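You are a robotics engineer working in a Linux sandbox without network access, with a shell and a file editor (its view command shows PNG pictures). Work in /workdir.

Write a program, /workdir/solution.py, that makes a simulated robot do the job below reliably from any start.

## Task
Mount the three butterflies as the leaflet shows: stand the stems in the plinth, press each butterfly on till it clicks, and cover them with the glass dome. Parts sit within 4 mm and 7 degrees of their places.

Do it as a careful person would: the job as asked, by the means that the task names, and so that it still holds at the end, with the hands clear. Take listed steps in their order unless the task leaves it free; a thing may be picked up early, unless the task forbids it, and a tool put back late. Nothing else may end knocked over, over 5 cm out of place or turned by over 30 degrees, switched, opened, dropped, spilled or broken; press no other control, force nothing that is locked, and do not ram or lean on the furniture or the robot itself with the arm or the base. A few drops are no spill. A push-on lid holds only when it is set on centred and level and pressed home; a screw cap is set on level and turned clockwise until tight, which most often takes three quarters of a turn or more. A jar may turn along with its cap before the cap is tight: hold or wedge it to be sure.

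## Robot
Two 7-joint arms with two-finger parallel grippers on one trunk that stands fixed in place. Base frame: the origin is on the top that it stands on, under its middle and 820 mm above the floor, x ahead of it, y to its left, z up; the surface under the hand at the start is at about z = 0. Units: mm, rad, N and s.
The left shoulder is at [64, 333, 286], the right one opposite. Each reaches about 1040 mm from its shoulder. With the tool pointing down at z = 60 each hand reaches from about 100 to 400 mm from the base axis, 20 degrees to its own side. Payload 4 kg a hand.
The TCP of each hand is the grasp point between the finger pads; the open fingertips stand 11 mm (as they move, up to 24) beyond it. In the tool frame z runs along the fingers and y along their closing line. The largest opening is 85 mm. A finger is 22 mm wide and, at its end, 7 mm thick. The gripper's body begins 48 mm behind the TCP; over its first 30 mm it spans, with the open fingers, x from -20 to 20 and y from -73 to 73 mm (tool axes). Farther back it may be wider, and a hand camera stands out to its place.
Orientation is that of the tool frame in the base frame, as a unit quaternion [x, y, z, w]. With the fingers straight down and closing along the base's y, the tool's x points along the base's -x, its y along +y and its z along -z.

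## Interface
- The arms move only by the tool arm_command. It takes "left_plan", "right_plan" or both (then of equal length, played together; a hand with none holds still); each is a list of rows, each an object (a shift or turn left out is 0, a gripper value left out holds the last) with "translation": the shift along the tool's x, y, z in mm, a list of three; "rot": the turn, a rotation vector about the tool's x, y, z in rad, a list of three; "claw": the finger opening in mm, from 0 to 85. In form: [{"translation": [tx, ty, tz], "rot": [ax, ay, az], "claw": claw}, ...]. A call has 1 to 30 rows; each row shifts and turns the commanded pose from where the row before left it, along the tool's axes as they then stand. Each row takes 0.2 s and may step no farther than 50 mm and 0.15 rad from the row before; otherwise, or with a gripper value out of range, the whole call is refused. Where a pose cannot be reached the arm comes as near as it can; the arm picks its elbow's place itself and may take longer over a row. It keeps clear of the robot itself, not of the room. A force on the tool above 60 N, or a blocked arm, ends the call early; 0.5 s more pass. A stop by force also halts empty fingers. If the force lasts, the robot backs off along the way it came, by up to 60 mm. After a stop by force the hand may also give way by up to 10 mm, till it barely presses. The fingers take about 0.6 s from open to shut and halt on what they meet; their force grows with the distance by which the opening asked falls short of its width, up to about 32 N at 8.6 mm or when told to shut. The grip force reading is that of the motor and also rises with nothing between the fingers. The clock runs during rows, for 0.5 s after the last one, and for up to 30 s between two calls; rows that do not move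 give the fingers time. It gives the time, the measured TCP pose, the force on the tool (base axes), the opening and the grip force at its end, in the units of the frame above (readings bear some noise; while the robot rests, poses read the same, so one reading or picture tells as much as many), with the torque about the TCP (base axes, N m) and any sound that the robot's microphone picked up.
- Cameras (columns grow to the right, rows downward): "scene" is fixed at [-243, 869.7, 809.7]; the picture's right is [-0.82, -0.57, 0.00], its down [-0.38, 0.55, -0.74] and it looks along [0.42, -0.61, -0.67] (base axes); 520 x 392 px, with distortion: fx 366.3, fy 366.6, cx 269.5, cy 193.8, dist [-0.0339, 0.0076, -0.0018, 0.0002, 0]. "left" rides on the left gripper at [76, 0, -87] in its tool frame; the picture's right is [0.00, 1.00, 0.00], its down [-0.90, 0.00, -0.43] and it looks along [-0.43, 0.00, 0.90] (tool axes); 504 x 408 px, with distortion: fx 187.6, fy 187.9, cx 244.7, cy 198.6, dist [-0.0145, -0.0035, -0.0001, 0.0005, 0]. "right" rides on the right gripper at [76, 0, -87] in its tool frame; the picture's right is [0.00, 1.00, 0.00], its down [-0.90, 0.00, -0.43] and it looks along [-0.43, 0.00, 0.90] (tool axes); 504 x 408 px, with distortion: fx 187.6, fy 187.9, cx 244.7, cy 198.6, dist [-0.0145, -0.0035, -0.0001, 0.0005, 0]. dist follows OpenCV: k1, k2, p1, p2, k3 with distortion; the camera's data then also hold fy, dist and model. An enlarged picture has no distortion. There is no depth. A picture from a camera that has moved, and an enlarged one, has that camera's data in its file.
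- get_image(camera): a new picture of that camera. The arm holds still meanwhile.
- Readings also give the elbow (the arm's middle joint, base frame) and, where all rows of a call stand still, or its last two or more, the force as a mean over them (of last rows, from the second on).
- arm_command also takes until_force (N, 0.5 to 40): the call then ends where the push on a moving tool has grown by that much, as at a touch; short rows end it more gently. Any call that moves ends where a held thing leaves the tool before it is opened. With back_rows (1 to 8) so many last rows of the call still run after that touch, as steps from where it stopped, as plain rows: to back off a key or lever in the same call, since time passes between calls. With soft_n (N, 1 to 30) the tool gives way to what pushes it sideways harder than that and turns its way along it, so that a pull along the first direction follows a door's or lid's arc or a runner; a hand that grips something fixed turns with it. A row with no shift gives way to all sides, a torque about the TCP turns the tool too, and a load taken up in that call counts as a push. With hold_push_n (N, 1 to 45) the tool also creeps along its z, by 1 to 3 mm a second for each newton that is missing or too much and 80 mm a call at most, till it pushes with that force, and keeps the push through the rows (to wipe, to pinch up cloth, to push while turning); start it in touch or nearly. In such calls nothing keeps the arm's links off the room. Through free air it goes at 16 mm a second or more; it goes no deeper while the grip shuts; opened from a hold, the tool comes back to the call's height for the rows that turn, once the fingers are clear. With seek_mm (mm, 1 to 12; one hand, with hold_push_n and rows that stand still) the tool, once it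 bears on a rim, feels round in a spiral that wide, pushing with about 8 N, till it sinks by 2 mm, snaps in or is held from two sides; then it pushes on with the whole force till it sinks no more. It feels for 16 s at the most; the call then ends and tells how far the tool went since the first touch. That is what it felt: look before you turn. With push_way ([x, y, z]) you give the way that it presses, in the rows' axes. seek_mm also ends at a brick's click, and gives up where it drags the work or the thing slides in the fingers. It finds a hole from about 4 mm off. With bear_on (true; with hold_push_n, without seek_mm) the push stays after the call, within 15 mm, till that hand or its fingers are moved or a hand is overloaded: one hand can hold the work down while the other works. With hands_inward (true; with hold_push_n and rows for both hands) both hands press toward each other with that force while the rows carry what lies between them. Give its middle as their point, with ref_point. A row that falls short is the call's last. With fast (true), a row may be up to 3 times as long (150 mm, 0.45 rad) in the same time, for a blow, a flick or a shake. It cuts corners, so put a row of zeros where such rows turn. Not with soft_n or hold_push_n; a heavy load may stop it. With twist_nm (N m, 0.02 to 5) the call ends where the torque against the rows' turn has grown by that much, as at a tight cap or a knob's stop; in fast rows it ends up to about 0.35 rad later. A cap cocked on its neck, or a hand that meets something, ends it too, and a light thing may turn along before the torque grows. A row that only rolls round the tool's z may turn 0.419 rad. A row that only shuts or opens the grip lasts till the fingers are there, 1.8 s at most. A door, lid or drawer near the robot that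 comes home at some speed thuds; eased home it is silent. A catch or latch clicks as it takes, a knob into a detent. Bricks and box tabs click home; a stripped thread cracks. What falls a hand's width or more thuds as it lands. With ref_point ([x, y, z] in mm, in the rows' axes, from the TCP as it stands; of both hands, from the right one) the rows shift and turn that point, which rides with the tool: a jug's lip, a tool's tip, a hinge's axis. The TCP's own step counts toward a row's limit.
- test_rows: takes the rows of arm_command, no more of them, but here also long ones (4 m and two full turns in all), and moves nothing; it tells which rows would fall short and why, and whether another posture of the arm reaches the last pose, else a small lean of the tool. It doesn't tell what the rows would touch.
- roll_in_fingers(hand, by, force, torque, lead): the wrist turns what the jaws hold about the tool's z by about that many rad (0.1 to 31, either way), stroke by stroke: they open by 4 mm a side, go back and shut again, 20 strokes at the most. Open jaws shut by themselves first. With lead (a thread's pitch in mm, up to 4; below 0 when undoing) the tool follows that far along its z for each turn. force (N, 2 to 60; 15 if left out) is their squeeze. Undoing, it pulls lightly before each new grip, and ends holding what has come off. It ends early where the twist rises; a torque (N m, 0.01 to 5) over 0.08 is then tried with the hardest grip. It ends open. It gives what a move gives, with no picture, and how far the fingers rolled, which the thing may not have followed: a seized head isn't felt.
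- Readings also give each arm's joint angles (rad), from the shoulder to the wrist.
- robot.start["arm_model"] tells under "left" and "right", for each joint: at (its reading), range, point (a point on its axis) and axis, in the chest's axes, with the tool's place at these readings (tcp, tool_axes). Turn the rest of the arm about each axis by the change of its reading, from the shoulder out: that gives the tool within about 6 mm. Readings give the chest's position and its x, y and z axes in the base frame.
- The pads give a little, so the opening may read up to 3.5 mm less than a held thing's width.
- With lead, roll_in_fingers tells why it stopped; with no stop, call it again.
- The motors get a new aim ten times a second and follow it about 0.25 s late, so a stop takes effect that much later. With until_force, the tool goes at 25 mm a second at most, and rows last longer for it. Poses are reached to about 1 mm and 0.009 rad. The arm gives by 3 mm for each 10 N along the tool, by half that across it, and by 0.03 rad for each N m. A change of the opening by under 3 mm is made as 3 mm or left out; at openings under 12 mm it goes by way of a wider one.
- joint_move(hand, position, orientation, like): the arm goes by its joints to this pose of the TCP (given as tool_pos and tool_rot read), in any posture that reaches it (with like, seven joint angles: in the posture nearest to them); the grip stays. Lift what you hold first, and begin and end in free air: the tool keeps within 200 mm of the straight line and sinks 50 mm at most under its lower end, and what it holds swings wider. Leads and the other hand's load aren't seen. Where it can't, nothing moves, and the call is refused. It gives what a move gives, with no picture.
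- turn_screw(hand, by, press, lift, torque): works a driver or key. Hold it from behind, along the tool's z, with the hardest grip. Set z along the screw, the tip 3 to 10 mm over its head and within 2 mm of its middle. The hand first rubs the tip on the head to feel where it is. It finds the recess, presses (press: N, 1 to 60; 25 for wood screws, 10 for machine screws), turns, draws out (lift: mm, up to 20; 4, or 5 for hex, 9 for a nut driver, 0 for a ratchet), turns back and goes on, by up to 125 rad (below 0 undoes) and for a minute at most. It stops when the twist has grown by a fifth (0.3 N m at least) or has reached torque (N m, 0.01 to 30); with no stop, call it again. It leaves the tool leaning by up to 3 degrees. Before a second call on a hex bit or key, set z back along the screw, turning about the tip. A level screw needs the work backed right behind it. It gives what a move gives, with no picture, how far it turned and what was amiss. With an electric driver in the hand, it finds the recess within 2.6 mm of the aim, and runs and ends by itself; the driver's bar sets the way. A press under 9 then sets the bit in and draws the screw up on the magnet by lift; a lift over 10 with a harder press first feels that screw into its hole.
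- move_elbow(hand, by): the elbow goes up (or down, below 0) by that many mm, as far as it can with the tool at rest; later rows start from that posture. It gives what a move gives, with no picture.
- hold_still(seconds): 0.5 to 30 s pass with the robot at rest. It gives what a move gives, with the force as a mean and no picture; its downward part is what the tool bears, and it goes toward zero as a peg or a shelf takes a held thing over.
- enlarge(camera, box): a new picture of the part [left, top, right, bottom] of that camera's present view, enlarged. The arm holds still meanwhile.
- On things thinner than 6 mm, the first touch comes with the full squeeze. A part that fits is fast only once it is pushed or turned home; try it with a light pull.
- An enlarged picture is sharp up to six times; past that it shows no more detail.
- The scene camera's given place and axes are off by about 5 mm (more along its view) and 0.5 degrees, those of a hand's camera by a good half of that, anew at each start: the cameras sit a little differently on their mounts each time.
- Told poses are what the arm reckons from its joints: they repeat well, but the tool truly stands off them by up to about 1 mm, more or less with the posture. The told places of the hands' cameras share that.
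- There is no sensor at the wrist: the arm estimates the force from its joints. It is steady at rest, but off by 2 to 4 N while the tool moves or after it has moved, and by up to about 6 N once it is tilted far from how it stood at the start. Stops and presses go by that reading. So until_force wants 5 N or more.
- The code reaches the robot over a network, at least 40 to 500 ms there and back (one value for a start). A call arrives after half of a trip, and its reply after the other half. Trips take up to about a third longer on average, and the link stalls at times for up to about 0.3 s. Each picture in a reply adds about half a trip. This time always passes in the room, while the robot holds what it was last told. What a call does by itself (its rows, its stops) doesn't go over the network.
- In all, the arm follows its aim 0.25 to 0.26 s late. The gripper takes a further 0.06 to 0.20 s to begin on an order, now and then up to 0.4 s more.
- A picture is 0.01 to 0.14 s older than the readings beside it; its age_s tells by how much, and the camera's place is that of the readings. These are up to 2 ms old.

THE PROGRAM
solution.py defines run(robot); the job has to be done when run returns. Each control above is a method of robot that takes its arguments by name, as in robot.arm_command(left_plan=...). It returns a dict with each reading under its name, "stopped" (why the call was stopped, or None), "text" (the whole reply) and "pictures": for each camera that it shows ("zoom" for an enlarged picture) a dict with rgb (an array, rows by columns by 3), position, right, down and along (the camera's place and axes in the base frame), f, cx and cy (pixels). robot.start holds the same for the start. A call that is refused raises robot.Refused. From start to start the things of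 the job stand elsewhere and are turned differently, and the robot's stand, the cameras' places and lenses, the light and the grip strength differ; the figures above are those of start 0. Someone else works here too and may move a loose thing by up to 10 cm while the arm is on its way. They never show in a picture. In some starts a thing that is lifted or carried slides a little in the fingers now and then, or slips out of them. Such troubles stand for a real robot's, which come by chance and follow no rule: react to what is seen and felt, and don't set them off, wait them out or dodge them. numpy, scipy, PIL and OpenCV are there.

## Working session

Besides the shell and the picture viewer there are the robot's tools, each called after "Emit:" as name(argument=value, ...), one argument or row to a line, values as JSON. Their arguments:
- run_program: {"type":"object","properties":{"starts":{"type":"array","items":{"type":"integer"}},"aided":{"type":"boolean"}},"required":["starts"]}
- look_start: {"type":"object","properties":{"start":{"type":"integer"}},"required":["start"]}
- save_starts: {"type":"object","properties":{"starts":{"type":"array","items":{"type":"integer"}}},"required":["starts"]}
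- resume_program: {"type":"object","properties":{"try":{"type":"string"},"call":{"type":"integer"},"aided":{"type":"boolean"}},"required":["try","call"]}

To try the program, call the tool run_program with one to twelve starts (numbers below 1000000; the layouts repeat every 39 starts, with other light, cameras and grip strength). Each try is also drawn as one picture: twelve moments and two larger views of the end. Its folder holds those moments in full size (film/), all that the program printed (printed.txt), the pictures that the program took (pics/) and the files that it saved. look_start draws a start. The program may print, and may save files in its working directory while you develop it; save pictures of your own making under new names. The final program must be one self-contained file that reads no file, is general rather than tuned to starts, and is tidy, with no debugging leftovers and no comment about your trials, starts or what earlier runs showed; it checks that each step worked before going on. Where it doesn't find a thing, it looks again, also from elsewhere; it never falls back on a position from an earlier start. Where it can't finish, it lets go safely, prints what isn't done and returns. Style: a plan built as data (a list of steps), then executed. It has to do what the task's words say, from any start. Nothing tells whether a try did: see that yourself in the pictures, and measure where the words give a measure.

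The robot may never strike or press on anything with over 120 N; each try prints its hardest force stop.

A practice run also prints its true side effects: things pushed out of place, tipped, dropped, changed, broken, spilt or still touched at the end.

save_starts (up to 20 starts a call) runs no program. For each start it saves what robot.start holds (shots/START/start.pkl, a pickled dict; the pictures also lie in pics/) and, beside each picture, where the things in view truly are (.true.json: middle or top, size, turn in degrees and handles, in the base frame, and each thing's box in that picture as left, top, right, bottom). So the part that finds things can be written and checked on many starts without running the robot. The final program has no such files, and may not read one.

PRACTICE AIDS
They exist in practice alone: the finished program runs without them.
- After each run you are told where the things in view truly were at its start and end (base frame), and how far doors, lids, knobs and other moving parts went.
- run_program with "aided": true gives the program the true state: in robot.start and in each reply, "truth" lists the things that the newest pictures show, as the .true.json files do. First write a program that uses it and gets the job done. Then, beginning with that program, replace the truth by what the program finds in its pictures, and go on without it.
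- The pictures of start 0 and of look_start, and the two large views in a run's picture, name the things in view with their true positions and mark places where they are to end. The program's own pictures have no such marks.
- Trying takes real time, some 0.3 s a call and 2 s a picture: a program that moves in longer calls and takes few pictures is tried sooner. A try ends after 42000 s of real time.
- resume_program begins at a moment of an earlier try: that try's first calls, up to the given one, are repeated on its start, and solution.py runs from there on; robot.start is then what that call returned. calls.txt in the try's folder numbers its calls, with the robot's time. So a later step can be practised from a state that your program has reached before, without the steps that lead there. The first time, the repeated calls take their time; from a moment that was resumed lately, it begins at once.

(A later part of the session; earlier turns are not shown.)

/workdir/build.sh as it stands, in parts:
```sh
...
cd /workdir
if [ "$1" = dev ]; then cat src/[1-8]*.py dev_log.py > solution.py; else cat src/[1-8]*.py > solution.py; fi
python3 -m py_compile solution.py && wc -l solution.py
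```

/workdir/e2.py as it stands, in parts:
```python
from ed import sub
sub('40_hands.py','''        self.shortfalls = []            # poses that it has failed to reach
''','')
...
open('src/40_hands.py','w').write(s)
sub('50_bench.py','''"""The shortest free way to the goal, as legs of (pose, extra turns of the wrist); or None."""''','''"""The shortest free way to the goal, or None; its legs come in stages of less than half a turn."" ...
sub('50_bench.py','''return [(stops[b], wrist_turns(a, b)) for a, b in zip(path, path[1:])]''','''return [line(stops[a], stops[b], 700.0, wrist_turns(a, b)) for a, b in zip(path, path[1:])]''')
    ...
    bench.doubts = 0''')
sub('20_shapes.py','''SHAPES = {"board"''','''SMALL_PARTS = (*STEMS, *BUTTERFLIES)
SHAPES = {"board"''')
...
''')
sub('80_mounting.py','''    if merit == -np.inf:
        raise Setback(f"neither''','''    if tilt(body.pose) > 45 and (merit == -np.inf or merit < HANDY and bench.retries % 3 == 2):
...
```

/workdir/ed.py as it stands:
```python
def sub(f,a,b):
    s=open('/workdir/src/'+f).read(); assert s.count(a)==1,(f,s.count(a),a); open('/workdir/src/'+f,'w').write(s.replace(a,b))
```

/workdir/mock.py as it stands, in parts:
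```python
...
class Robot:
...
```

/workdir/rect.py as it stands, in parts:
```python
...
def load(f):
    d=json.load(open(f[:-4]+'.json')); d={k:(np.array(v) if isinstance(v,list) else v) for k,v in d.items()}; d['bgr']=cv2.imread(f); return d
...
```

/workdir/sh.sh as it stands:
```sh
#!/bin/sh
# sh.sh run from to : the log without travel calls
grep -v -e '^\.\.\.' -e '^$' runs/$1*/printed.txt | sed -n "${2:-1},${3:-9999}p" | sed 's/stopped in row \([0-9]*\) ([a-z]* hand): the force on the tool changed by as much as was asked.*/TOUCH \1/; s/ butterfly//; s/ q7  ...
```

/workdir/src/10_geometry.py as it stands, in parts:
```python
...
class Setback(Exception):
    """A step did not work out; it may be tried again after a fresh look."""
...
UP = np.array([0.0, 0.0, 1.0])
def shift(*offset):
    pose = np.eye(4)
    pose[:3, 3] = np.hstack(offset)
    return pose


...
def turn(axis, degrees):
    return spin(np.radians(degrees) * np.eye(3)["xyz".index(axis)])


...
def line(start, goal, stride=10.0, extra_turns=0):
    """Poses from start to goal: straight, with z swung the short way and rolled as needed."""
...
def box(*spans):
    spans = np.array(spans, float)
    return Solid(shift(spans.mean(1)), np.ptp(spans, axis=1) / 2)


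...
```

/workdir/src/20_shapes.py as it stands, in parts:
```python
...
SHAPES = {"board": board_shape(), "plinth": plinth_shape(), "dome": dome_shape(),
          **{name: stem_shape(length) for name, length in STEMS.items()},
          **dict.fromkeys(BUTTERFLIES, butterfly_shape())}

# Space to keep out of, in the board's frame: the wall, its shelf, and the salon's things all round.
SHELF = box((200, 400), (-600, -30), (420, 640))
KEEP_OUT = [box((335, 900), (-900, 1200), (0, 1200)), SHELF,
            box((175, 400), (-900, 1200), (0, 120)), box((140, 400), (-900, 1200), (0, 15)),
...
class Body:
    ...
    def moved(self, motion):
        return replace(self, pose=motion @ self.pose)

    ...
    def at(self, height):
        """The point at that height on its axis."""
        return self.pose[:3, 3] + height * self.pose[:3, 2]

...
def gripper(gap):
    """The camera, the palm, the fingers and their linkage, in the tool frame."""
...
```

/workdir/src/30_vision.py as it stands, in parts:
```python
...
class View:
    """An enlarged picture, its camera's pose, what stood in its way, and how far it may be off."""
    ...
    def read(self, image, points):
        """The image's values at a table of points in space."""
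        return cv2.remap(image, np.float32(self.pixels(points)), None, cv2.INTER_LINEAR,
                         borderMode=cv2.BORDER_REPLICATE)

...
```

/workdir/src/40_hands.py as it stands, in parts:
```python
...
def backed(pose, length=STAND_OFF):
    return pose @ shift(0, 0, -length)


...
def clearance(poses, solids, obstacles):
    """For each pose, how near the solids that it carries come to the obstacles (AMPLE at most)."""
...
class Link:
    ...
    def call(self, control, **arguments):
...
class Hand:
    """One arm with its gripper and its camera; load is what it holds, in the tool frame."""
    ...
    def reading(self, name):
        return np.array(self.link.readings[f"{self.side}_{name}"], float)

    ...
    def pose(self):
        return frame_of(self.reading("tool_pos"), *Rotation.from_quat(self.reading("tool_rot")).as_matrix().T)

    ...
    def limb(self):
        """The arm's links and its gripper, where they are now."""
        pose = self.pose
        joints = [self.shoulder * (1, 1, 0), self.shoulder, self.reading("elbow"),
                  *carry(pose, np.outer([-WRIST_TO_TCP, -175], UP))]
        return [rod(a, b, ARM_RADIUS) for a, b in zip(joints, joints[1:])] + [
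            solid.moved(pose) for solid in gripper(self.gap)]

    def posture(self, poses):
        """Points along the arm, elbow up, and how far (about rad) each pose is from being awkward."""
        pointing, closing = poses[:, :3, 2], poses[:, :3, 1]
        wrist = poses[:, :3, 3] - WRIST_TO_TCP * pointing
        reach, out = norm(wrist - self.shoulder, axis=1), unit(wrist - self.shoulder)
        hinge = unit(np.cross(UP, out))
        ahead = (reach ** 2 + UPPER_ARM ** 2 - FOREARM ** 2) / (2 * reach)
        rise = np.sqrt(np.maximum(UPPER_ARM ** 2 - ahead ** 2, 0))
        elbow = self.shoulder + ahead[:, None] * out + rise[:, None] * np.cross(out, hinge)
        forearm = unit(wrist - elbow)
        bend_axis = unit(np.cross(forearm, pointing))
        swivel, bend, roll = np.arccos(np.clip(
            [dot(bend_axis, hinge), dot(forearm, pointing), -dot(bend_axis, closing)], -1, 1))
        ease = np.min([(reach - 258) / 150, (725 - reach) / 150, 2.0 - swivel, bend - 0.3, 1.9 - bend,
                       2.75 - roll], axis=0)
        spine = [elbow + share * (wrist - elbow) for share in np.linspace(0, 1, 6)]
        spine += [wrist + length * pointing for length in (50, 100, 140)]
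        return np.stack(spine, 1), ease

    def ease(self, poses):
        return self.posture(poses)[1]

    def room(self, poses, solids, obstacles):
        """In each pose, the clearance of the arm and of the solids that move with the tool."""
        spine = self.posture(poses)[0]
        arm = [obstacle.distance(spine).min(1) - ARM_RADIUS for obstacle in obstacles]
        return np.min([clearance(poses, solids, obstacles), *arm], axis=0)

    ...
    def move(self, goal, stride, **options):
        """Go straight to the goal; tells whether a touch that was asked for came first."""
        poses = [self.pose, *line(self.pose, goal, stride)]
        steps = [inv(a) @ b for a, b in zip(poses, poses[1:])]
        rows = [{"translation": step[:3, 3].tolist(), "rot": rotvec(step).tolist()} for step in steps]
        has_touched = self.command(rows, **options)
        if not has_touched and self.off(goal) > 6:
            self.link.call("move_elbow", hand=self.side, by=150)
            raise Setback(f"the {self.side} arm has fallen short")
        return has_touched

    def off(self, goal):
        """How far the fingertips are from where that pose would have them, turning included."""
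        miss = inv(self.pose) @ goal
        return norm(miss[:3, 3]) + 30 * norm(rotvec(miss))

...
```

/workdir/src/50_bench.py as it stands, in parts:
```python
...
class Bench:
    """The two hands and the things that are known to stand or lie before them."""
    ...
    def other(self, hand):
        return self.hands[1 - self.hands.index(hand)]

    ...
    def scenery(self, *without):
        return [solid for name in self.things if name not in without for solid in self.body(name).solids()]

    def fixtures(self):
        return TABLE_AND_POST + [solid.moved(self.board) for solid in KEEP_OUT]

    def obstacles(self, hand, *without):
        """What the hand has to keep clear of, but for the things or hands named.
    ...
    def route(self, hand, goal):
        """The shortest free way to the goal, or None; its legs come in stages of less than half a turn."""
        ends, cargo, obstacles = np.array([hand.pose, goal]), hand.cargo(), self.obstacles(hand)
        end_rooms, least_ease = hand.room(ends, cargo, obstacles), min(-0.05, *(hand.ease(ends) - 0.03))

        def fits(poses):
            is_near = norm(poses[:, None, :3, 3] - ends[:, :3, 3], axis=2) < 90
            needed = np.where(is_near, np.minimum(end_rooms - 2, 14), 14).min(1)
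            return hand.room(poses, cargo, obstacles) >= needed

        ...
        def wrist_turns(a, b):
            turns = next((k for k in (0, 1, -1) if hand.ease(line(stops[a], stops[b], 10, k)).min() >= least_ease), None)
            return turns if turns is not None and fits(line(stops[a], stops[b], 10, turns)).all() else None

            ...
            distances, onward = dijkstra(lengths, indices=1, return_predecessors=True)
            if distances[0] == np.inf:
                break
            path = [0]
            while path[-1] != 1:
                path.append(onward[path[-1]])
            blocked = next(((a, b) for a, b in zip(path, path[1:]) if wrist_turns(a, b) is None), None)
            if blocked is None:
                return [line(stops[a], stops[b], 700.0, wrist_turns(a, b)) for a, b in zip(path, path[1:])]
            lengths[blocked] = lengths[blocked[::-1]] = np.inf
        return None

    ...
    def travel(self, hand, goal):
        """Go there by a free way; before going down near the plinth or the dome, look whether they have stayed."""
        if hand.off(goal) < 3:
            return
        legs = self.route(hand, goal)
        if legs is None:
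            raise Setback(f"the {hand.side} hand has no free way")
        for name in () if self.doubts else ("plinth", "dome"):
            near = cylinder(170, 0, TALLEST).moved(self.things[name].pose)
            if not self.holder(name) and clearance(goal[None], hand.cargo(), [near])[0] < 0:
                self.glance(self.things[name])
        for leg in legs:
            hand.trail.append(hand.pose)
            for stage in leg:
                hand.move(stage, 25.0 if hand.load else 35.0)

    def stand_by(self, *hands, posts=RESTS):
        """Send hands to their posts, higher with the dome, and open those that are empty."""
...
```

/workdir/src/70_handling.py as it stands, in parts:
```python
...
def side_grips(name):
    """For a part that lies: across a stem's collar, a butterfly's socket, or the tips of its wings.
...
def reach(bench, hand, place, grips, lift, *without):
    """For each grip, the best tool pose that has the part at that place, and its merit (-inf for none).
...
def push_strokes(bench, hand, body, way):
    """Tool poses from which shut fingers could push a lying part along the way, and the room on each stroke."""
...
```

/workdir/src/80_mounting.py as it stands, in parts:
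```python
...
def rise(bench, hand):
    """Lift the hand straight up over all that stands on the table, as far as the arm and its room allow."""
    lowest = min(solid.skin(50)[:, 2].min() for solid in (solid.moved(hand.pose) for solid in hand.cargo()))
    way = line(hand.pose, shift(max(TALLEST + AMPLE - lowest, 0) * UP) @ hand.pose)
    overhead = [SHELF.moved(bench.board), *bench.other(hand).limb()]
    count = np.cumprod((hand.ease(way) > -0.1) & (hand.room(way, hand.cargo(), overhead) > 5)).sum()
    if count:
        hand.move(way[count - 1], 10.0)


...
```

```bash
cd /workdir && ./sh.sh 022_start98 60 150 | grep -v "glance\|find_plinth" | cut -c1-200
```

```text
F58 find short stem [ 314.8 -202.6 12.5] tilt 0.1 yaw -0.1 q 0.50 sh [0.37 0.64] seen [0.87 0.83] pics [30, 31] moved 0.2 err [ 42.8 -188.6 12. ] tilt 0
F59 find medium stem [ 238.7 -202.4 11.9] tilt 0.2 yaw -0.1 q 0.82 sh [0.82 0.82] seen [0.91 0.87] pics [32, 33] moved 1.0 err [-0.2 0.5 -0.6] tilt 0
F60 find short stem [ 239.1 -202.8 12.6] tilt 0.7 yaw -0.1 q 0.65 sh [0.65 0.65] seen [0.89 0.82] pics [32, 33] moved 1.1 err [ -33.1 -188.5 12.1] tilt 0
F63 find short stem [ 211.3 -400.2 7.5] tilt 3.4 yaw -0.0 q 0.32 sh [0.52 0. 0.06 0. ] seen [0.87 0. 0.66 0. ] pics [20, 21, 22, 23] moved 2.4 err [ -59.4 -386.4 6.9] tilt 0
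F65 find short stem [ 253.2 -400.1 8.7] tilt 3.9 yaw -0.0 q 0.32 sh [0.51 0. 0.01 0. ] seen [0.89 0. 0.54 0. ] pics [20, 21, 22, 23] moved 1.1 err [ -19.1 -384.6 8.2] tilt 0
F67 find short stem [ 322.6 -277.3 18.8] tilt 2.6 yaw 0.0 q 0.31 sh [0.39 0.38 0.22 0.27] seen [0.92 0.92 0.92 0.92] pics [20, 21, 22, 23] moved 2.7 err [ 50.7 -262.3 18.3] tilt 0
F69 find short stem [272.5 -14. -0.4] tilt 1.0 yaw -0.0 q 0.67 sh [0. 0.64 0. 0.69] seen [0. 1. 0. 1.] pics [20, 21, 22, 23] moved 1.6 err [ 0.3 0.3 -0.9] tilt 0
F71 find short stem [ 293. -167.6 5.9] tilt 1.3 yaw 0.0 q 0.32 sh [0.96 0.95 0.22 0.22] seen [0.16 0.16 0.93 0.93] pics [20, 21, 22, 23] moved 2.2 err [ 20.5 -153.6 5.4] tilt 0
F74 find short stem [ 305.3 -422.5 16. ] tilt 1.7 yaw 0.0 q 0.33 sh [0.14 0. 0.46 0. ] seen [0.7 0. 1. 0. ] pics [20, 21, 22, 23] moved 1.1 err [ 32.6 -408.5 15.5] tilt 0
F75 find short stem [ 222.3 -421.5 4.9] tilt 2.0 yaw -0.0 q 0.37 sh [0.21 0. 0.5 0. ] seen [0.83 0. 0.93 0. ] pics [20, 21, 22, 23] moved 3.6 err [ -50.4 -407.4 4.4] tilt 0
F77 find short stem [ 291.1 -438.5 16.7] tilt 5.3 yaw -0.1 q 0.31 sh [0.32 0. 0.3 0. ] seen [0.83 0. 0.6 0. ] pics [20, 21, 22, 23] moved 5.8 err [ 18.5 -422.5 16.1] tilt 0
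F79 find short stem [ 262.7 -422.6 10.1] tilt 2.0 yaw 0.0 q 0.34 sh [0.15 0. 0.47 0. ] seen [0.73 0. 1. 0. ] pics [20, 21, 22, 23] moved 2.5 err [ -10.1 -408.7 9.6] tilt 0
F80 find short stem [ 263.7 -421. 16.2] tilt 5.0 yaw -0.1 q 0.39 sh [0.26 0. 0.53 0. ] seen [1. 0. 1. 0.] pics [20, 21, 22, 23] moved 2.0 err [ -7.3 -408.7 15.6] tilt 0
F82 find short stem [272.6 -13.9 -0.4] tilt 1.0 yaw -0.0 q 0.67 sh [0. 0.64 0. 0.69] seen [0. 1. 0. 1.] pics [20, 21, 22, 23] moved 1.1 err [ 0.4 0.3 -0.9] tilt 0
F87 find short stem [272.2 -13.5 -0.1] tilt 0.3 yaw 0.0 q 0.72 sh [0.7 0.73] seen [1. 1.] pics [34, 35] moved 0.4 err [ 0.1 0.4 -0.6] tilt 0
 #58 l rows 14 [304.2, 70.1, 316.2] F[0.9, -1.2, 0.1] gap 85.2 
 #59 l rows 14 [295.7, 180.5, 320.3] F[0.7, -0.1, -0.3] gap 85.2 
 #60 r rows 1 [325.3, -449.1, 313.5] F[0.6, 0.4, -0.4] gap 16.1 
 #63 r rows 9 [328.2, -206.6, 168.4] F[0.0, 1.0, 0.5] gap 16.1 
F90 take long stem [ 313.9 -203.3 12.1] tilt 0.1 yaw -0.1 q 0.84 sh [0.81 0.87] seen [0.89 0.93] pics [38, 39] moved 1.2 err [-1. -0.3 -0.4] tilt 0
 #66 r rows 2 [324.3, -206.1, 154.5] F[-1.0, 1.3, -1.8] gap 16.1 
 #67 r rows 9 uf10 [317.6, -204.5, 120.1] F[0.4, 1.7, 0.6] gap 16.1 
 #68 r rows 1 [318.1, -204.6, 120.1] F[0.2, 1.2, 0.9] gap 5.5 
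 #69 r rows 6 [317.8, -204.4, 153.3] F[0.3, 0.6, -1.0] gap 5.5 
 #72 r rows 5 [299.2, -306.0, 155.3] F[-0.4, 2.1, 1.1] gap 6.0 
 #74 l rows 13 [435.7, -187.3, 156.0] F[2.0, -1.5, 1.6] gap 85.2 
 #77 l rows 19 [376.1, -154.1, 213.8] F[1.3, -0.9, -1.2] gap 85.2 
F95 register plinth [ 274.5 -306.3 8. ] tilt 0.0 yaw -0.1 q 0.82 sh [0.78 0.8 0.9 ] seen [0.96 0.99 0.98] pics [43, 45, 46] moved 0.9 err [-0.5 -0.3 0. ] tilt 0
F96 gauge long stem [ 303.6 -306.7 47.8] tilt 5.5 yaw 14.4 q 0.30 sh [0.19 0.42 0.26] seen [0.59 0.76 0.87] pics [43, 45, 46] moved 6.7 err [-3.5 -8.6 14. ] tilt 11
F97 gauge long stem [ 306. -292.5 47.4] tilt 10.9 yaw 16.1 q 0.40 sh [0.39 0.42 0.38] seen [0.62 0.78 0.83] pics [43, 45, 46] moved 13.1 err [-2.3 -2.2 13. ] tilt 11
 #80 l rows 4 [375.3, -154.0, 249.9] F[1.6, 0.2, -2.5] gap 85.2 
 #81 l rows 13 [336.2, 12.7, 285.5] F[0.9, -2.0, 0.3] gap 85.2 
 #82 l rows 13 [294.3, 180.7, 320.3] F[2.0, -2.1, 0.9] gap 85.2 
 #83 r rows 17 [298.9, -305.9, 323.1] F[-1.3, 0.7, -2.7] gap 6.0 
 #84 r rows 13 [276.8, -609.5, 327.7] F[-0.1, 1.4, -1.3] gap 6.0 
 #86 r rows 24 [135.5, -72.3, 136.8] F[-0.5, -0.3, -0.5] gap 5.5 
 #87 r rows 18 uf7 [137.0, -72.4, 123.0] F[-0.6, 0.9, 0.4] gap 5.5 TOUCH 10
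 #88 r rows 1 [137.0, -72.3, 122.9] F[-0.4, 1.0, 0.0] gap 16.1 
 #89 r rows 6 [143.5, -65.8, 172.1] F[-1.4, -0.5, -2.5] gap 16.1 
F99 put_aside long stem [134. -76.9 14.5] tilt 7.6 yaw 60.2 q 0.25 sh [0.18 0.32] seen [1. 1.] pics [48, 49] moved 4.1 err [27.8 33.4 60.5] tilt 93
Setback: the long stem has not stayed where it was put
 #92 l rows 1 [294.7, 180.4, 320.5] F[2.4, -2.9, 1.3] gap 85.2 
 #93 r rows 7 [143.1, -65.9, 241.2] F[-0.7, -0.8, -2.0] gap 16.1 
 #94 r rows 17 [274.4, -608.7, 331.3] F[-1.2, 0.7, -0.7] gap 16.1 
 #95 r rows 1 [274.4, -608.6, 331.2] F[-1.3, 0.8, -0.8] gap 85.2 
 #96 l rows 14 [302.5, 70.6, 317.9] F[1.3, -1.2, 0.8] gap 85.2 
 #97 l rows 14 [310.7, -39.8, 312.5] F[2.3, -0.4, -0.1] gap 85.2 
 #98 r rows 5 [323.0, -449.0, 312.2] F[-1.8, -1.3, -0.2] gap 85.2 
F100 check_on board [ 274.8 -249.7 0.4] tilt 0.0 yaw -0.1 q 0.94 sh [0.93 0.94] seen [0.96 0.95] pics [52, 53] moved 0.2
F117 check_on dome [ 274.8 -111.9 8.3] tilt 0.2 yaw -0.0 q 0.78 sh [0.74 0.81] seen [1. 0.93] pics [56, 57] moved 2.9 err [ 0.1 0.1 -0.2] tilt 0
F118 check_on blue [ 212.8 -420.5 16.9] tilt 0.6 yaw 0.1 q 0.70 sh [0.71 0.68] seen [1. 1.] pics [62, 63] moved 0.7 err [-0.1 0.7 0.9] tilt 0
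F119 check_on orange [ 296.4 -420.6 15.9] tilt 0.3 yaw -0.4 q 0.71 sh [0.7 0.71] seen [0.82 0.77] pics [64, 65] moved 0.2 err [-0.5 0.3 -0.1] tilt 0
F120 check_on yellow [ 254.5 -420.5 16.1] tilt 0.1 yaw -0.6 q 0.71 sh [0.7 0.72] seen [1. 1.] pics [66, 67] moved 0.6 err [-0.5 0.4 0.1] tilt 0
F121 check_on long stem [128. -79.3 15. ] tilt 0.7 yaw 60.2 q 0.10 sh [0.06 0.15] seen [1. 1.] pics [68, 69] moved 6.9 err [16.4 34.2 61.5] tilt 93
F122 check_on medium stem [ 238.6 -202.4 11.9] tilt 0.2 yaw -0.1 q 0.82 sh [0.81 0.83] seen [0.91 0.87] pics [70, 71] moved 0.1 err [-0.3 0.5 -0.6] tilt 0
F123 check_on short stem [272.2 -13.4 0. ] tilt 0.4 yaw 0.0 q 0.71 sh [0.7 0.72] seen [1. 1.] pics [72, 73] moved 0.1 err [ 0.2 0.5 -0.5] tilt 0
F134 find long stem [270.2 -14.2 30. ] tilt 7.7 yaw 0.3 q 0.34 sh [0. 0.49 0. 0.15] seen [0. 1. 0. 0.78] pics [58, 59, 60, 61] moved 4.4 err [153.6 94.6 76. ] tilt 93
F136 find long stem [399.7 33.8 -2.2] tilt 3.6 yaw 0.0 q 0.32 sh [0. 0.31 0. 0.43] seen [0. 0.82 0. 0.11] pics [58, 59, 60, 61] moved 2.2 err [290.8 148.9 44.2] tilt 93
F139 find long stem [ 256.3 -445.8 5.5] tilt 2.8 yaw 0.0 q 0.42 sh [0.35 0. 0.46 0. ] seen [0.65 0. 0.94 0. ] pics [58, 59, 60, 61] moved 3.1 err [ 141.8 -332.4 52. ] tilt 93
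F140 find long stem [ 251.9 -446.5 18.1] tilt 1.7 yaw -0.0 q 0.37 sh [0.26 0. 0.44 0. ] seen [0.59 0. 0.89 0. ] pics [58, 59, 60, 61] moved 7.7 err [ 141.4 -333. 64.5] tilt 93
F157 find long stem [ 256.9 -445.6 5.3] tilt 3.7 yaw 0.0 q 0.35 sh [0.25 0.42] seen [0.62 0.93] pics [74, 75] moved 0.4 err [ 141.6 -332.6 51.7] tilt 93
F158 find long stem [ 281.9 -481.8 6.2] tilt 93.0 yaw 12.6 q 0.46 sh [0.56 0. 0.38 0. ] seen [0.88 0. 1. 0. ] pics [58, 59, 60, 61] moved 10.6 err [ 221.1 -356.4 -2.5] tilt 93
F159 find long stem [ 276.3 -483.2 7.9] tilt 93.3 yaw 13.1 q 0.40 sh [0.46 0. 0.35 0. ] seen [0.87 0. 1. 0. ] pics [58, 59, 60, 61] moved 15.6 err [ 215.3 -357.3 -1.2] tilt 93
F160 find long stem [ 271. -444.9 35.3] tilt 100.5 yaw -0.2 q 0.56 sh [0.52 0. 0.61 0. ] seen [0.88 0. 0.96 0. ] pics [58, 59, 60, 61] moved 12.6 err [ 210.6 -331.3 19.7] tilt 93
F161 find long stem [ 308.1 -468.7 2.2] tilt 89.7 yaw 6.4 q 0.41 sh [0.49 0. 0.34 0. ] seen [0.91 0. 1. 0. ] pics [58, 59, 60, 61] moved 4.6 err [ 248.3 -348.8 -3.6] tilt 93
F162 find long stem [ 300.6 -444.5 15.9] tilt 98.6 yaw -10.2 q 0.43 sh [0.54 0. 0.34 0. ] seen [0.79 0. 0.99 0. ] pics [58, 59, 60, 61] moved 7.5 err [ 239.7 -339.8 2.1] tilt 93
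F164 find long stem [ 366.1 -318.4 8.6] tilt 90.7 yaw 89.9 q 0.58 sh [0.61 0.4 0.64 0.66] seen [0.96 0.96 0.99 0.93] pics [58, 59, 60, 61] moved 9.5 err [ 254.2 -151.9 2. ] tilt 93
F165 find long stem [ 363.1 -373.8 18.3] tilt 111.6 yaw 90.1 q 0.34 sh [0.45 0.49 0.16 0. ] seen [0.31 0.25 0.39 0. ] pics [58, 59, 60, 61] moved 5.1 err [ 251.2 -210.9 -7. ] tilt 93
F166 find long stem [ 365.3 -428. 7.7] tilt 88.6 yaw 89.8 q 0.62 sh [0.56 0.56 0.7 0. ] seen [0.84 0.4 0.95 0. ] pics [58, 59, 60, 61] moved 5.6 err [ 253.5 -261.5 2.9] tilt 93
F167 find long stem [246.2 -54.2 8.5] tilt 90.5 yaw 0.2 q 0.55 sh [0. 0.5 0. 0.61] seen [0. 0.55 0. 0.54] pics [58, 59, 60, 61] moved 4.7 err [186.7 59.9 2.1] tilt 93
F168 find long stem [ 365.6 -154.7 8.3] tilt 88.2 yaw 91.0 q 0.40 sh [0.37 0.69 0. 0.13] seen [0.25 0.68 0. 0.72] pics [58, 59, 60, 61] moved 4.3 err [252.6 11.7 3.9] tilt 93
F169 find long stem [ 363.1 -213.7 13.1] tilt 93.4 yaw -88.8 q 0.33 sh [0.6 0.52 0.11 0.11] seen [0.97 0.97 0.97 0.96] pics [58, 59, 60, 61] moved 3.6 err [ 252.2 -152.1 4. ] tilt 93
F171 find long stem [181.9 -53.8 8.5] tilt 90.4 yaw -0.1 q 0.61 sh [0. 0.62 0. 0.59] seen [0. 0.84 0. 0.55] pics [58, 59, 60, 61] moved 4.7 err [122.4 60.1 2.1] tilt 93
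F172 find long stem [ 363. -343.6 10.2] tilt 91.3 yaw -88.8 q 0.35 sh [0.44 0.4 0.09 0. ] seen [0.49 0.22 0.23 0. ] pics [58, 59, 60, 61] moved 5.5 err [ 252.1 -282.1 3. ] tilt 93
F174 find long stem [ 366.3 -264.3 9.2] tilt 90.1 yaw -90.2 q 0.56 sh [0.6 0.43 0.65 0.52] seen [0.9 0.87 0.98 0.57] pics [58, 59, 60, 61] moved 8.1 err [ 254.1 -202.8 3.1] tilt 93
F175 find long stem [ 368.2 -239.3 4.4] tilt 88.6 yaw -90.6 q 0.43 sh [0.57 0.6 0.33 0.2 ] seen [0.51 0.51 0.53 0.45] pics [58, 59, 60, 61] moved 8.7 err [ 255.6 -177.8 -0.3] tilt 93
F176 find long stem [ 365. -459.3 6.6] tilt 86.9 yaw 89.6 q 0.57 sh [0.52 0.32 0.65 0. ] seen [0.83 0.14 0.89 0. ] pics [58, 59, 60, 61] moved 10.8 err [ 253.3 -292.9 3.4] tilt 93
F177 find long stem [ 362.2 -214. 15.1] tilt 89.0 yaw -90.3 q 0.48 sh [0.66 0.59 0.34 0.34] seen [0.73 0.73 0.76 0.76] pics [58, 59, 60, 61] moved 6.8 err [ 249.9 -152.5 9.9] tilt 93
F178 find long stem [ 366.5 -178.4 8.6] tilt 89.9 yaw -90.1 q 0.60 sh [0.59 0.51 0.64 0.63] seen [0.65 0.64 0.93 0.93] pics [58, 59, 60, 61] moved 4.7 err [ 254.4 -116.9 2.6] tilt 93
F179 find long stem [ 367.2 -126.5 12.5] tilt 93.0 yaw -90.6 q 0.56 sh [0.48 0.42 0.66 0.61] seen [0.65 0.65 0.74 0.89] pics [58, 59, 60, 61] moved 9.5 err [254.6 -64.9 3.8] tilt 93
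```

```bash
cd /workdir && cat t25.py; cat mock.py | head -120; cat t12.py; sed -n 1,60p lg.py
```

```text
from mock import *
L=pickle.load(open('runs/019_start41/log.pkl','rb'))
T={}
for e in L:
    if e['quality']>.6 and e['tag'][0] in('find','register','review'): T[e['name']]=Body(e['name'],e['pose'])
R=Robot(1); b=Bench(R); R.bench=b; b.things.update(T); b.doubts=1; b.stand_by(*b.hands)
body=T['blue butterfly']; print(body.pose)
for hand in b.hands:
  for g in side_grips(body.name):
    poses=(body.pose@np.array([turn('z',0),turn('z',180)])@g.poses[:,None]).reshape(-1,4,4)
    ok=(poses[:,2,2]<-.6)&(hand.ease(poses)>0)
    ob=b.obstacles(hand,body.name,b.other(hand).side)
    r=hand.room(poses[ok],gripper(g.opening),ob); i=np.argsort(-r)[:4]
    print(hand.side,g.width,ok.sum(),r[i])
    for p in poses[ok][i[:2]]: print(p[:3,3],p[:3,2],[ (k,round(c,1)) for k,o in enumerate(ob) for c in [clearance(p[None],gripper(g.opening),[o])[0]] if c<4])
"""kinematic mock: planning only"""
import sys,json,pickle,glob,time,traceback
G={}
exec(compile(''.join(open(f).read() for f in sorted(glob.glob('/workdir/src/[1-8]*.py'))),'/workdir/solution.py','exec'),G)
globals().update({k:v for k,v in G.items() if not k.startswith('__')})
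np.set_printoptions(precision=1,suppress=True,linewidth=200)
def truth(s,rng):
    T={}
    for c in ['scene','left','right']:
        for t in json.load(open(f'/workdir/shots/{s}/pics/000_{c}.true.json'))['things']: T[t['name']]=t
    out={}
    for n in SHAPES:
        t=[t for k,t in T.items() if all(w in k for w in n.split()) and 'foot_top_z' in t and n not in('board','plinth')]
        if not t: continue
        t=t[0]; c=np.array(t['centre'],float); L=SHAPES[n].length
        if t['tilt']>45: out[n]=Body(n,shift(c)@turn('z',t['yaw']+90+180)@turn('y',t['tilt'])@shift(0,0,-L/2))
        else: out[n]=Body(n,shift(c[0],c[1],t['foot_top_z'][0])@turn('z',t['yaw']+90))
        if t['tilt']>45:
            z=out[n].at(6)[2]; 
    p=out['long stem'].at(0)
    by=round((p[1]-47)/50)*50; bx=[x for x in (275,325) if min(abs(p[0]-x-h[0]) for h in RACK_HOLES)<2][0]
    out['board']=Body('board',shift(bx,by,0)); out['plinth']=Body('plinth',shift(bx,by-56,8))
    return out
class Robot:
    class Refused(Exception): pass
    def __init__(s,k):
        s.start=pickle.load(open(f'/workdir/shots/{k}/start.pkl','rb')); s.r=dict(s.start); s.rows=0; s.calls=0; s.worst=(99,); s.ease=9
    def arm_command(s,until_force=None,**k):
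        s.calls+=1
        for h in s.bench.hands:
            P=h.pose; Ps=[P]
            for row in k.get(h.side+'_plan',[]):
                s.rows+=1
                t=np.array(row.get('translation',[0,0,0.])); r=np.array(row.get('rot',[0,0,0.]))
                assert norm(t)<=50 and norm(r)<=.15
                P=P@shift(t)@spin(r); Ps.append(P)
                if 'claw' in row: s.r[h.side+'_finger_gap']=row['claw'] or (h.gap-PLAY if min(abs(h.gap-w) for w in (16,14.8,34))<.01 else h.gap-6.5)
            s.r[h.side+'_tool_pos']=P[:3,3]; s.r[h.side+'_tool_rot']=Rotation.from_matrix(P[:3,:3]).as_quat()
            if len(Ps)>1: s.r[h.side+'_elbow']=h.posture(P[None])[0][0,0]; s.ease=min(s.ease,h.ease(np.array(Ps)).min())
        return dict(s.r,stopped=None)
def trial(k,T=None,verbose=False):
    rng=np.random.default_rng(k); T=T or truth(k%1000,rng); R=Robot(k%1000%40); notes=[]
    def survey(bench):
        R.bench=bench
        for n,b in T.items(): bench.things.setdefault(n,b)
        bench.stand_by(*bench.hands,posts=LOOKOUTS[(bench.doubts-1)%3]); bench.doubts=0
    G['survey']=survey
    class V:
        def __init__(s,h): s.eye=h.pose@h.mount
    Bench.view=lambda s,h,p=None:V(h)
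    G['fit']=lambda body,spread,views,*a:Fit(body,np.ones(len(views)),np.ones(len(views)),np.zeros((len(views),6)))
    def slide(bench,hand,step): hand.move(tool_for(hand,step.seat(bench)),5.); return True
    G['slide_home']=slide
    G['press']=lambda hand,c:True
    def wrap(n,f):
        def g(*a,**kw):
            if n=='take': notes.append(f"{a[1].side[0]}:{a[2].name.split()[0]}({tilt(a[3]@turn('x',180)):.0f}{'w' if a[4].width>40 else ''})")
            elif n=='put_down':
                notes.append(n); name=a[1].load.name; f(*a,**kw); a[0].things[name]=a[0].things[name].moved(shift(0,0,6)); return
            else: notes.append(n)
            return f(*a,**kw)
        G[n]=g
    for n in ('take','hand_over','put_down'): wrap(n,globals()[n])
    G['print']=lambda *a:notes.append('['+' '.join(map(str,a))+']')
    G['PATIENCE']=2
    t=time.process_time()
    try: G['run'](R)
    except Exception: traceback.print_exc()
    print(k,T['board'].at(0)[:2],' '.join(notes).replace('[The butterflies are mounted and covered.]','OK'),f'calls {R.calls} rows {R.rows} ease {R.ease:.2f} cpu {time.process_time()-t:.0f}',flush=True)
if __name__=='__main__':
    for k in sys.argv[1:]: trial(int(k))
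from mock import *
_r=Bench.route
def route(s,hand,goal):
    L=_r(s,hand,goal)
    if L is None and sys._getframe(1).f_code.co_name=='travel':
        print('NO ROUTE',hand.side,sys._getframe(2).f_code.co_name,sys._getframe(3).f_code.co_name); o=s.other(hand)
        print(hand.pose[:3].T.ravel(),'\n',goal[:3].T.ravel(),'\n other',o.pose[:3].T.ravel())
        ob=s.obstacles(hand); ends=np.array([hand.pose,goal]); print(hand.room(ends,hand.cargo(),ob),hand.ease(ends))
    return L
Bench.route=route
for k in sys.argv[1:]: trial(int(k))
from dv import *
import os
class Log:
    def __init__(s,d):
        s.d=d if os.path.isdir(d) else glob.glob(f'/workdir/runs/{d}*')[0]
        s.L=pickle.load(open(s.d+'/log.pkl','rb')); s.files=sorted(glob.glob(s.d+'/pics/*zoom*.png'))
    def sol(s,S): return [Solid(*x) for x in S]
    def view(s,spec,raw=False):
        i,eye,doubt,bl=spec; v=vload(s.files[i],doubt); v.blockers=s.sol(bl); v.id=i
        v.raw=v.eye
        if not raw: v.eye=eye
        return v
    def views(s,k,raw=False): return [s.view(x,raw) for x in s.L[k]['views']]
    def body(s,k,key='pose'): return Body(s.L[k]['name'],s.L[k][key])
    def ims(s,k,sc=2,crop=True,key='pose',extra=()):
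        e=s.L[k]
        return [draw(v,[s.body(k,key)]+[s.body(j) for j in extra],sl,sc,s.sol(e['scenery']),crop) for v,sl in zip(s.views(k),e['slips'])]
if __name__=='__main__':
    g=Log(sys.argv[1]); sc=float(sys.argv[2]); ims=[]
    for k in sys.argv[3:]:
        ims+=g.ims(int(k.rstrip('f')),sc,not k.endswith('f'))
    sheet(ims)
```

```bash
cd /workdir && cp -r src src_v3 && python3 - <<'EOF'
from ed import sub
sub('20_shapes.py','''# Space to keep out of, in the board's frame: the wall, its shelf, and the salon's things all round.
SHELF = box((200, 400), (-600, -30), (420, 640))
KEEP_OUT = [box((335, 900), (-900, 1200), (0, 1200)), SHELF,''','''# Space to keep out of, in the board's frame: shelves and mirror, the wall, and the salon's things all round.
OVERHEAD = [box((200, 400), (-900, -30), (420, 1200)), box((200, 400), (630, 1200), (420, 1200)),
            box((290, 400), (-30, 630), (420, 1200))]
KEEP_OUT = [*OVERHEAD, box((335, 900), (-900, 1200), (0, 1200)),''')
sub('80_mounting.py','overhead = [SHELF.moved(bench.board), *bench.other(hand).limb()]','overhead = [solid.moved(bench.board) for solid in OVERHEAD] + bench.other(hand).limb()')
sub('40_hands.py','''"""Points along the arm, elbow up, and how far (about rad) each pose is from being awkward."""''','''"""The raised elbow and other points along the arm, and how far (about rad) each pose is from being awkward."""''')
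sub('40_hands.py','''        spine += [wrist + length * pointing for length in (50, 100, 140)]
''','''        spine += [elbow + share * (self.shoulder - elbow) for share in (0.15, 0.3, 0.45, 0.6, 0.75)]
        spine += [wrist + length * pointing for length in (50, 100, 140)]
''')
sub('40_hands.py','''        if not has_touched and self.off(goal) > 6:
            self.link.call("move_elbow", hand=self.side, by=150)
            raise Setback(f"the {self.side} arm has fallen short")
        return has_touched
''','''        if not has_touched and self.off(goal) > 6:
            raise Setback(f"the {self.side} arm has fallen short")
        return has_touched

    def raise_elbow(self):
        """The elbow swings out as the wrist turns; bring it back to where posture reckons with it."""
        if norm(self.reading("elbow") - self.posture(self.pose[None])[0][0, 0]) > 50:
            self.link.call("move_elbow", hand=self.side, by=150)
''')
sub('50_bench.py','its legs come in stages of less than half a turn.','its legs come in stages.')
sub('50_bench.py','line(stops[a], stops[b], 700.0, wrist_turns(a, b))','line(stops[a], stops[b], 300.0, wrist_turns(a, b))')
sub('50_bench.py','''                hand.move(stage, 25.0 if hand.load else 35.0)
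''','''                hand.move(stage, 25.0 if hand.load else 35.0)
                hand.raise_elbow()
''')
s=open('dev_log.py').read()
s=s.replace("""q7 {r.get(h+'_joint angles',[0])[-1]}\"""","""el {norm(r[h+'_elbow']-DEV['hands'][h].posture(DEV['hands'][h].pose[None])[0][0,0]):.0f}\"""")
s=s.replace("""r.get('heard') or '')
    return r""","""r.get('heard') or '',*[l[:200] for l in r['text'].split('\\n') if 'out of reach' in l])
    if control=='move_elbow': h=k['hand']; print(f"  #{DEV['calls']} {h[0]} elbow el {norm(r[h+'_elbow']-DEV['hands'][h].posture(DEV['hands'][h].pose[None])[0][0,0]):.0f} q {r[h+'_joint angles']}")
    return r""")
s=s.replace("_vi=View.__init__","""_hi=Hand.__init__
def hi(self,link,side): _hi(self,link,side); DEV.setdefault('hands',{})[side]=self
Hand.__init__=hi
_vi=View.__init__""")
open('dev_log.py','w').write(s)
EOF
cat > t30.py <<'EOF'
"""t30.py run name : why can't it be gripped (last logged poses)"""
from mock import *
def state(run,upto=None):
    L=pickle.load(open(glob.glob(f'runs/{run}*')[0]+'/log.pkl','rb'))[:upto]
    T={}
    for e in L:
        if e['quality']>.6 and e['tag'][0] in('check_on','register','review','find') and (e['tag'][0]!='find' or len(e['views'])==2 and e['truth'] and norm(Body(e['name'],e['pose']).at(SHAPES[e['name']].length/2)-e['truth']['centre'])<6): T[e['name']]=Body(e['name'],e['pose'])
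    return T
if __name__=='__main__':
  T=state(sys.argv[1]); name=sys.argv[2]
  for n,b in T.items(): print(n,b.at(0),b.pose[:3,2]*100)
  R=Robot(1); b=Bench(R); R.bench=b; b.things.update(T); b.doubts=1; b.stand_by(*b.hands)
  body=T[name]
  for hand in b.hands:
    for g in side_grips(body.name):
      yaws=np.array([turn("z", yaw) for yaw in np.arange(0, 360, body.shape.symmetry)])
      poses=(body.pose@yaws@g.poses[:,None]).reshape(-1,4,4)
      ok=(poses[:,2,2]<-.6); n1=ok.sum(); ok&=(hand.ease(poses)>0)
      ob=b.obstacles(hand,body.name,b.other(hand).side)
      if not ok.any(): print(hand.side,n1,'no ease'); continue
      r=hand.room(poses[ok],gripper(g.opening),ob); i=np.argsort(-r)[:4]
      print(hand.side,g.width,n1,ok.sum(),r[i],'reach',reach(b,hand,body,g,23)[0].max())
      for p in poses[ok][i[:2]]: print('   ',p[:3,3],p[:3,2]*100,[ (k,round(c,1)) for k,o in enumerate(ob) for c in [hand.room(p[None],gripper(g.opening),[o])[0]] if c<4],hand.ease(np.array([p,backed(p),shift(0,0,23)@p]))*10)
  others=b.fixtures()+b.scenery(name)
  for bearing in range(0,360,30):
      way=turn('z',bearing)[:3,0]
      track = np.array([shift(length * way + 3 * UP) @ body.pose for length in range(0, 26, 5)])
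      print(bearing,clearance(track, body.shape.solids, others),[push_strokes(b,h,body,way)[1].max().round(1) for h in b.hands])
EOF
python3 t30.py 022_start80 "blue butterfly"; python3 t30.py 022_start85 "yellow butterfly"; python3 t30.py 022_start98 "long stem"
```

```text
dome [291.6 -82.7   8.1] [  0.5  -0.3 100. ]
board [ 274.8 -249.8    0.8] [  0.   0. 100.]
orange butterfly [ 264.7 -287.7   78.9] [  0.2  -0.8 100. ]
long stem [ 295.2 -306.4   13.9] [  0.1  -0.1 100. ]
medium stem [ 264.5 -287.2   13.8] [  0.6  -1.1 100. ]
short stem [ 263.4 -323.4   13.9] [  0.3  -0.8 100. ]
plinth [ 274.6 -306.     7.8] [  0.   0. 100.]
yellow butterfly [ 263.6 -323.5   48.9] [  0.3  -1.2 100. ]
blue butterfly [ 217.5 -408.4   14.8] [-97.8  13.3 -15.8]
left 12.6 192 70 [-2.8 -2.8 -2.9 -2.9] reach -inf
    [ 214.5 -402.2   35.2] [ 11.5 -28.5 -95.2] [(1, np.float64(4.0)), (18, np.float64(-2.8)), (20, np.float64(-2.6)), (21, np.float64(-2.1))] [4.6 5.3 4.5]
    [ 214.5 -402.2   35.2] [ 11.5 -28.5 -95.2] [(1, np.float64(4.0)), (18, np.float64(-2.8)), (20, np.float64(-2.6)), (21, np.float64(-2.1))] [4.6 5.3 4.5]
left 44.0 1530 534 [-2.4 -2.4 -2.5 -2.5] reach -inf
    [ 170.6 -399.4   27.5] [ -3.4 -12.5 -99.2] [(0, np.float64(2.3)), (1, np.float64(3.3)), (18, np.float64(-2.4))] [1.5 1.5 1.3]
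    [ 170.6 -399.4   27.5] [ -3.4 -12.5 -99.2] [(0, np.float64(2.3)), (1, np.float64(3.3)), (18, np.float64(-2.4))] [1.5 1.5 1.3]
right 12.6 192 50 [-3.5 -3.5 -3.6 -3.6] reach -inf
    [ 220.3 -400.1   35.1] [-56.  -23.2 -79.5] [(18, np.float64(-3.5)), (20, np.float64(-2.4)), (21, np.float64(-1.8)), (43, np.float64(0.0)), (44, np.float64(-1.6)), (45, np.float64(-1.5)), (46, np.float64(-1.5))] [2.4 1.8 2.1]
    [ 220.3 -400.1   35.1] [-56.  -23.2 -79.5] [(18, np.float64(-3.5)), (20, np.float64(-2.4)), (21, np.float64(-1.8)), (43, np.float64(0.0)), (44, np.float64(-1.6)), (45, np.float64(-1.5)), (46, np.float64(-1.5))] [4.9 6.7 5.1]
right 44.0 1530 117 [ 0.2  0.2 -0.1 -0.4] reach -inf
    [ 177.7 -406.2   29.7] [-33.8  17.5 -92.5] [(0, np.float64(1.7)), (18, np.float64(0.2))] [0.1 1.9 0.3]
    [ 177.7 -406.2   29.7] [-33.8  17.5 -92.5] [(0, np.float64(1.7)), (18, np.float64(0.2))] [0.1 0.2 0.2]
0 [-0.  -1.9 -2.8 -3.5 -4.3 -5. ] [np.float64(-1.0), np.float64(-1.0)]
30 [-0.  -0.9 -2.8 -1.6  0.3 -0.7] [np.float64(-1.1), np.float64(-1.1)]
60 [-0.   0.7  0.5  0.3  0.3  0.3] [np.float64(-0.2), np.float64(-0.2)]
90 [-0.   0.7  0.7  0.7  0.7  0.7] [np.float64(0.0), np.float64(0.0)]
120 [-0.   0.9  1.3  1.3  1.3  1.3] [np.float64(0.0), np.float64(0.0)]
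150 [-0.   1.3  1.3  1.3  1.3  1.3] [np.float64(0.0), np.float64(0.0)]
180 [-0.  -0.5  1.3  1.3  1.3  1.3] [np.float64(0.0), np.float64(0.0)]
210 [-0.  -1.6 -2.2  1.1  1.3  1.3] [np.float64(0.0), np.float64(0.0)]
240 [-0.  -2.7 -4.8 -4.8 -3.   0.5] [np.float64(0.0), np.float64(0.0)]
270 [-0.  -3.4 -5.3 -5.1 -4.1 -0.9] [np.float64(0.0), np.float64(0.0)]
300 [-0.  -2.3 -4.9 -5.4 -4.  -3.4] [np.float64(-0.6), np.float64(-0.6)]
330 [-0.  -1.9 -2.9 -3.5 -4.1 -4.9] [np.float64(-1.1), np.float64(-1.1)]
dome [358.7 -87.2   8.8] [  0.2  -0.  100. ]
board [ 325.  -248.9    0.6] [  0.   0. 100.]
orange butterfly [ 347.4 -419.9   15.9] [ -0.3  -1.2 100. ]
long stem [ 346.3 -305.1   13.9] [ -0.1  -0.2 100. ]
medium stem [ 314.6 -287.4   14. ] [  0.1  -0.6 100. ]
short stem [ 314.7 -323.5   13.9] [  0.2  -0.7 100. ]
plinth [ 325.1 -305.3    7.8] [  0.   0. 100.]
blue butterfly [ 243.9 -413.9   17.5] [ -2.1 -98.3 -18.4]
yellow butterfly [ 320.9 -399.4   12.3] [71.  68.3 17.1]
left 168 no ease
left 1422 no ease
right 12.6 168 141 [-1.5 -1.6 -1.6 -1.6] reach -inf
    [ 329.4 -392.4   36. ] [-38.2 -32.8 -86.4] [(18, np.float64(0.3)), (24, np.float64(3.4)), (26, np.float64(4.0)), (27, np.float64(2.0)), (28, np.float64(-1.5)), (29, np.float64(-1.3))] [5.4 7.  5.9]
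    [ 322.9 -398.7   36. ] [-15.1  -9.7 -98.4] [(18, np.float64(1.0)), (24, np.float64(3.6)), (26, np.float64(3.9)), (27, np.float64(0.1)), (28, np.float64(-1.6)), (29, np.float64(0.9))] [1.4 3.2 2.2]
right 44.0 1422 1409 [-2.7 -2.7 -2.7 -2.7] reach -inf
    [ 357.4 -375.2   39.3] [ -8.4  43.9 -89.4] [(18, np.float64(-2.7)), (40, np.float64(3.2)), (41, np.float64(-1.5)), (42, np.float64(-2.3))] [4.3 5.8 4.9]
    [ 357.4 -375.2   39.3] [ -8.4  43.9 -89.4] [(18, np.float64(-2.7)), (40, np.float64(3.2)), (41, np.float64(-1.5)), (42, np.float64(-2.3))] [4.3 5.8 4.9]
0 [-0.1 -0.1 -0.1 -0.1 -0.1 -0.1] [np.float64(0.0), np.float64(0.0)]
30 [-0.1 -0.1 -0.1 -0.3 -0.2 -0.1] [np.float64(0.0), np.float64(0.0)]
60 [-0.1 -0.3 -2.5 -3.2 -4.3 -5. ] [np.float64(0.0), np.float64(0.0)]
90 [-0.1 -0.7 -3.2 -5.  -5.  -5. ] [np.float64(0.0), np.float64(0.0)]
120 [-0.1 -0.4 -2.6 -4.4 -5.  -5. ] [np.float64(0.0), np.float64(0.0)]
150 [-0.1 -0.3 -1.9 -2.5 -4.3 -4.3] [np.float64(0.0), np.float64(0.0)]
180 [-0.1 -0.1 -0.1 -0.1 -0.1 -0.1] [np.float64(-0.7), np.float64(-0.7)]
210 [-0.1 -0.1 -0.1 -0.1 -0.3 -2.1] [np.float64(-1.3), np.float64(-1.3)]
240 [-0.1 -0.1 -0.1 -0.1 -0.6 -4.3] [np.float64(-1.5), np.float64(-1.5)]
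270 [-0.1 -0.1 -0.1 -0.6 -4.2 -5.4] [np.float64(-1.4), np.float64(-1.4)]
300 [-0.1 -0.1 -0.1 -0.6 -2.4 -3.2] [np.float64(-0.5), np.float64(-0.1)]
330 [-0.1 -0.1 -0.1 -0.1 -0.1 -2.1] [np.float64(0.0), np.float64(0.0)]
dome [ 274.8 -111.5    8.6] [  0.3  -0.1 100. ]
board [ 274.8 -249.7    0.7] [  0.   0. 100.]
long stem [ 365.9 -264.7    7.9] [  -0.2 -100.     1.4]
medium stem [ 238.7 -202.4   11.9] [  0.3  -0.2 100. ]
short stem [272.3 -13.4  -0. ] [ -0.3  -0.5 100. ]
plinth [ 274.5 -306.3    8. ] [  0.   0. 100.]
blue butterfly [ 213.  -420.7   17. ] [  0.1   1.3 100. ]
orange butterfly [ 296.5 -420.6   16. ] [  0.   -0.8 100. ]
yellow butterfly [ 254.6 -420.5   15.8] [ -0.7  -1.  100. ]
left 12.6 184 83 [-3.4 -3.4 -3.5 -3.5] reach -inf
    [ 366.  -280.1   29.7] [ -0.8 -65.3 -75.7] [(0, np.float64(3.9)), (18, np.float64(-3.4))] [1.1 1.3 1.1]
    [ 366.  -280.1   29.7] [ -0.8 -65.3 -75.7] [(0, np.float64(3.9)), (18, np.float64(-3.4))] [1.1 1.3 1.1]
right 12.6 184 114 [-3.4 -3.5 -3.6 -3.6] reach -inf
    [ 366.  -280.1   29.7] [ -0.8 -65.3 -75.7] [(0, np.float64(3.9)), (18, np.float64(-3.4))] [6.1 7.4 6.5]
    [ 366.  -299.8   29.9] [ -0.5  63.2 -77.5] [(0, np.float64(4.0)), (18, np.float64(-3.5))] [4.7 5.8 5.1]
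0 [-3.6 -2.   0.5  5.   5.1  5.1] [np.float64(0.0), np.float64(0.0)]
30 [-3.6 -2.   0.1  3.   5.1  5.1] [np.float64(0.0), np.float64(0.0)]
60 [-3.6 -3.5 -2.  -1.   0.5  2.5] [np.float64(-0.2), np.float64(-0.2)]
90 [-3.6 -3.6 -3.6 -3.6 -3.6 -3.6] [np.float64(-0.6), np.float64(-0.5)]
120 [-3.6 -3.6 -3.6 -3.6 -3.6 -3.6] [np.float64(-0.2), np.float64(-0.2)]
150 [-3.6 -3.6 -3.6 -3.6 -3.6 -3.6] [np.float64(0.0), np.float64(0.0)]
180 [-3.6 -3.6 -3.6 -3.6 -3.6 -3.6] [np.float64(0.0), np.float64(0.0)]
210 [-3.6 -3.6 -3.6 -3.6 -3.6 -3.6] [np.float64(0.0), np.float64(0.0)]
240 [-3.6 -3.6 -3.6 -3.6 -3.6 -3.6] [np.float64(0.0), np.float64(0.0)]
270 [-3.6 -3.6 -3.6 -3.6 -3.6 -3.6] [np.float64(-0.5), np.float64(-0.3)]
300 [-3.6 -3.5 -2.  -1.   0.5  2.5] [np.float64(0.0), np.float64(0.0)]
330 [-3.6 -2.   0.2  3.   5.1  5.1] [np.float64(0.0), np.float64(0.0)]
```

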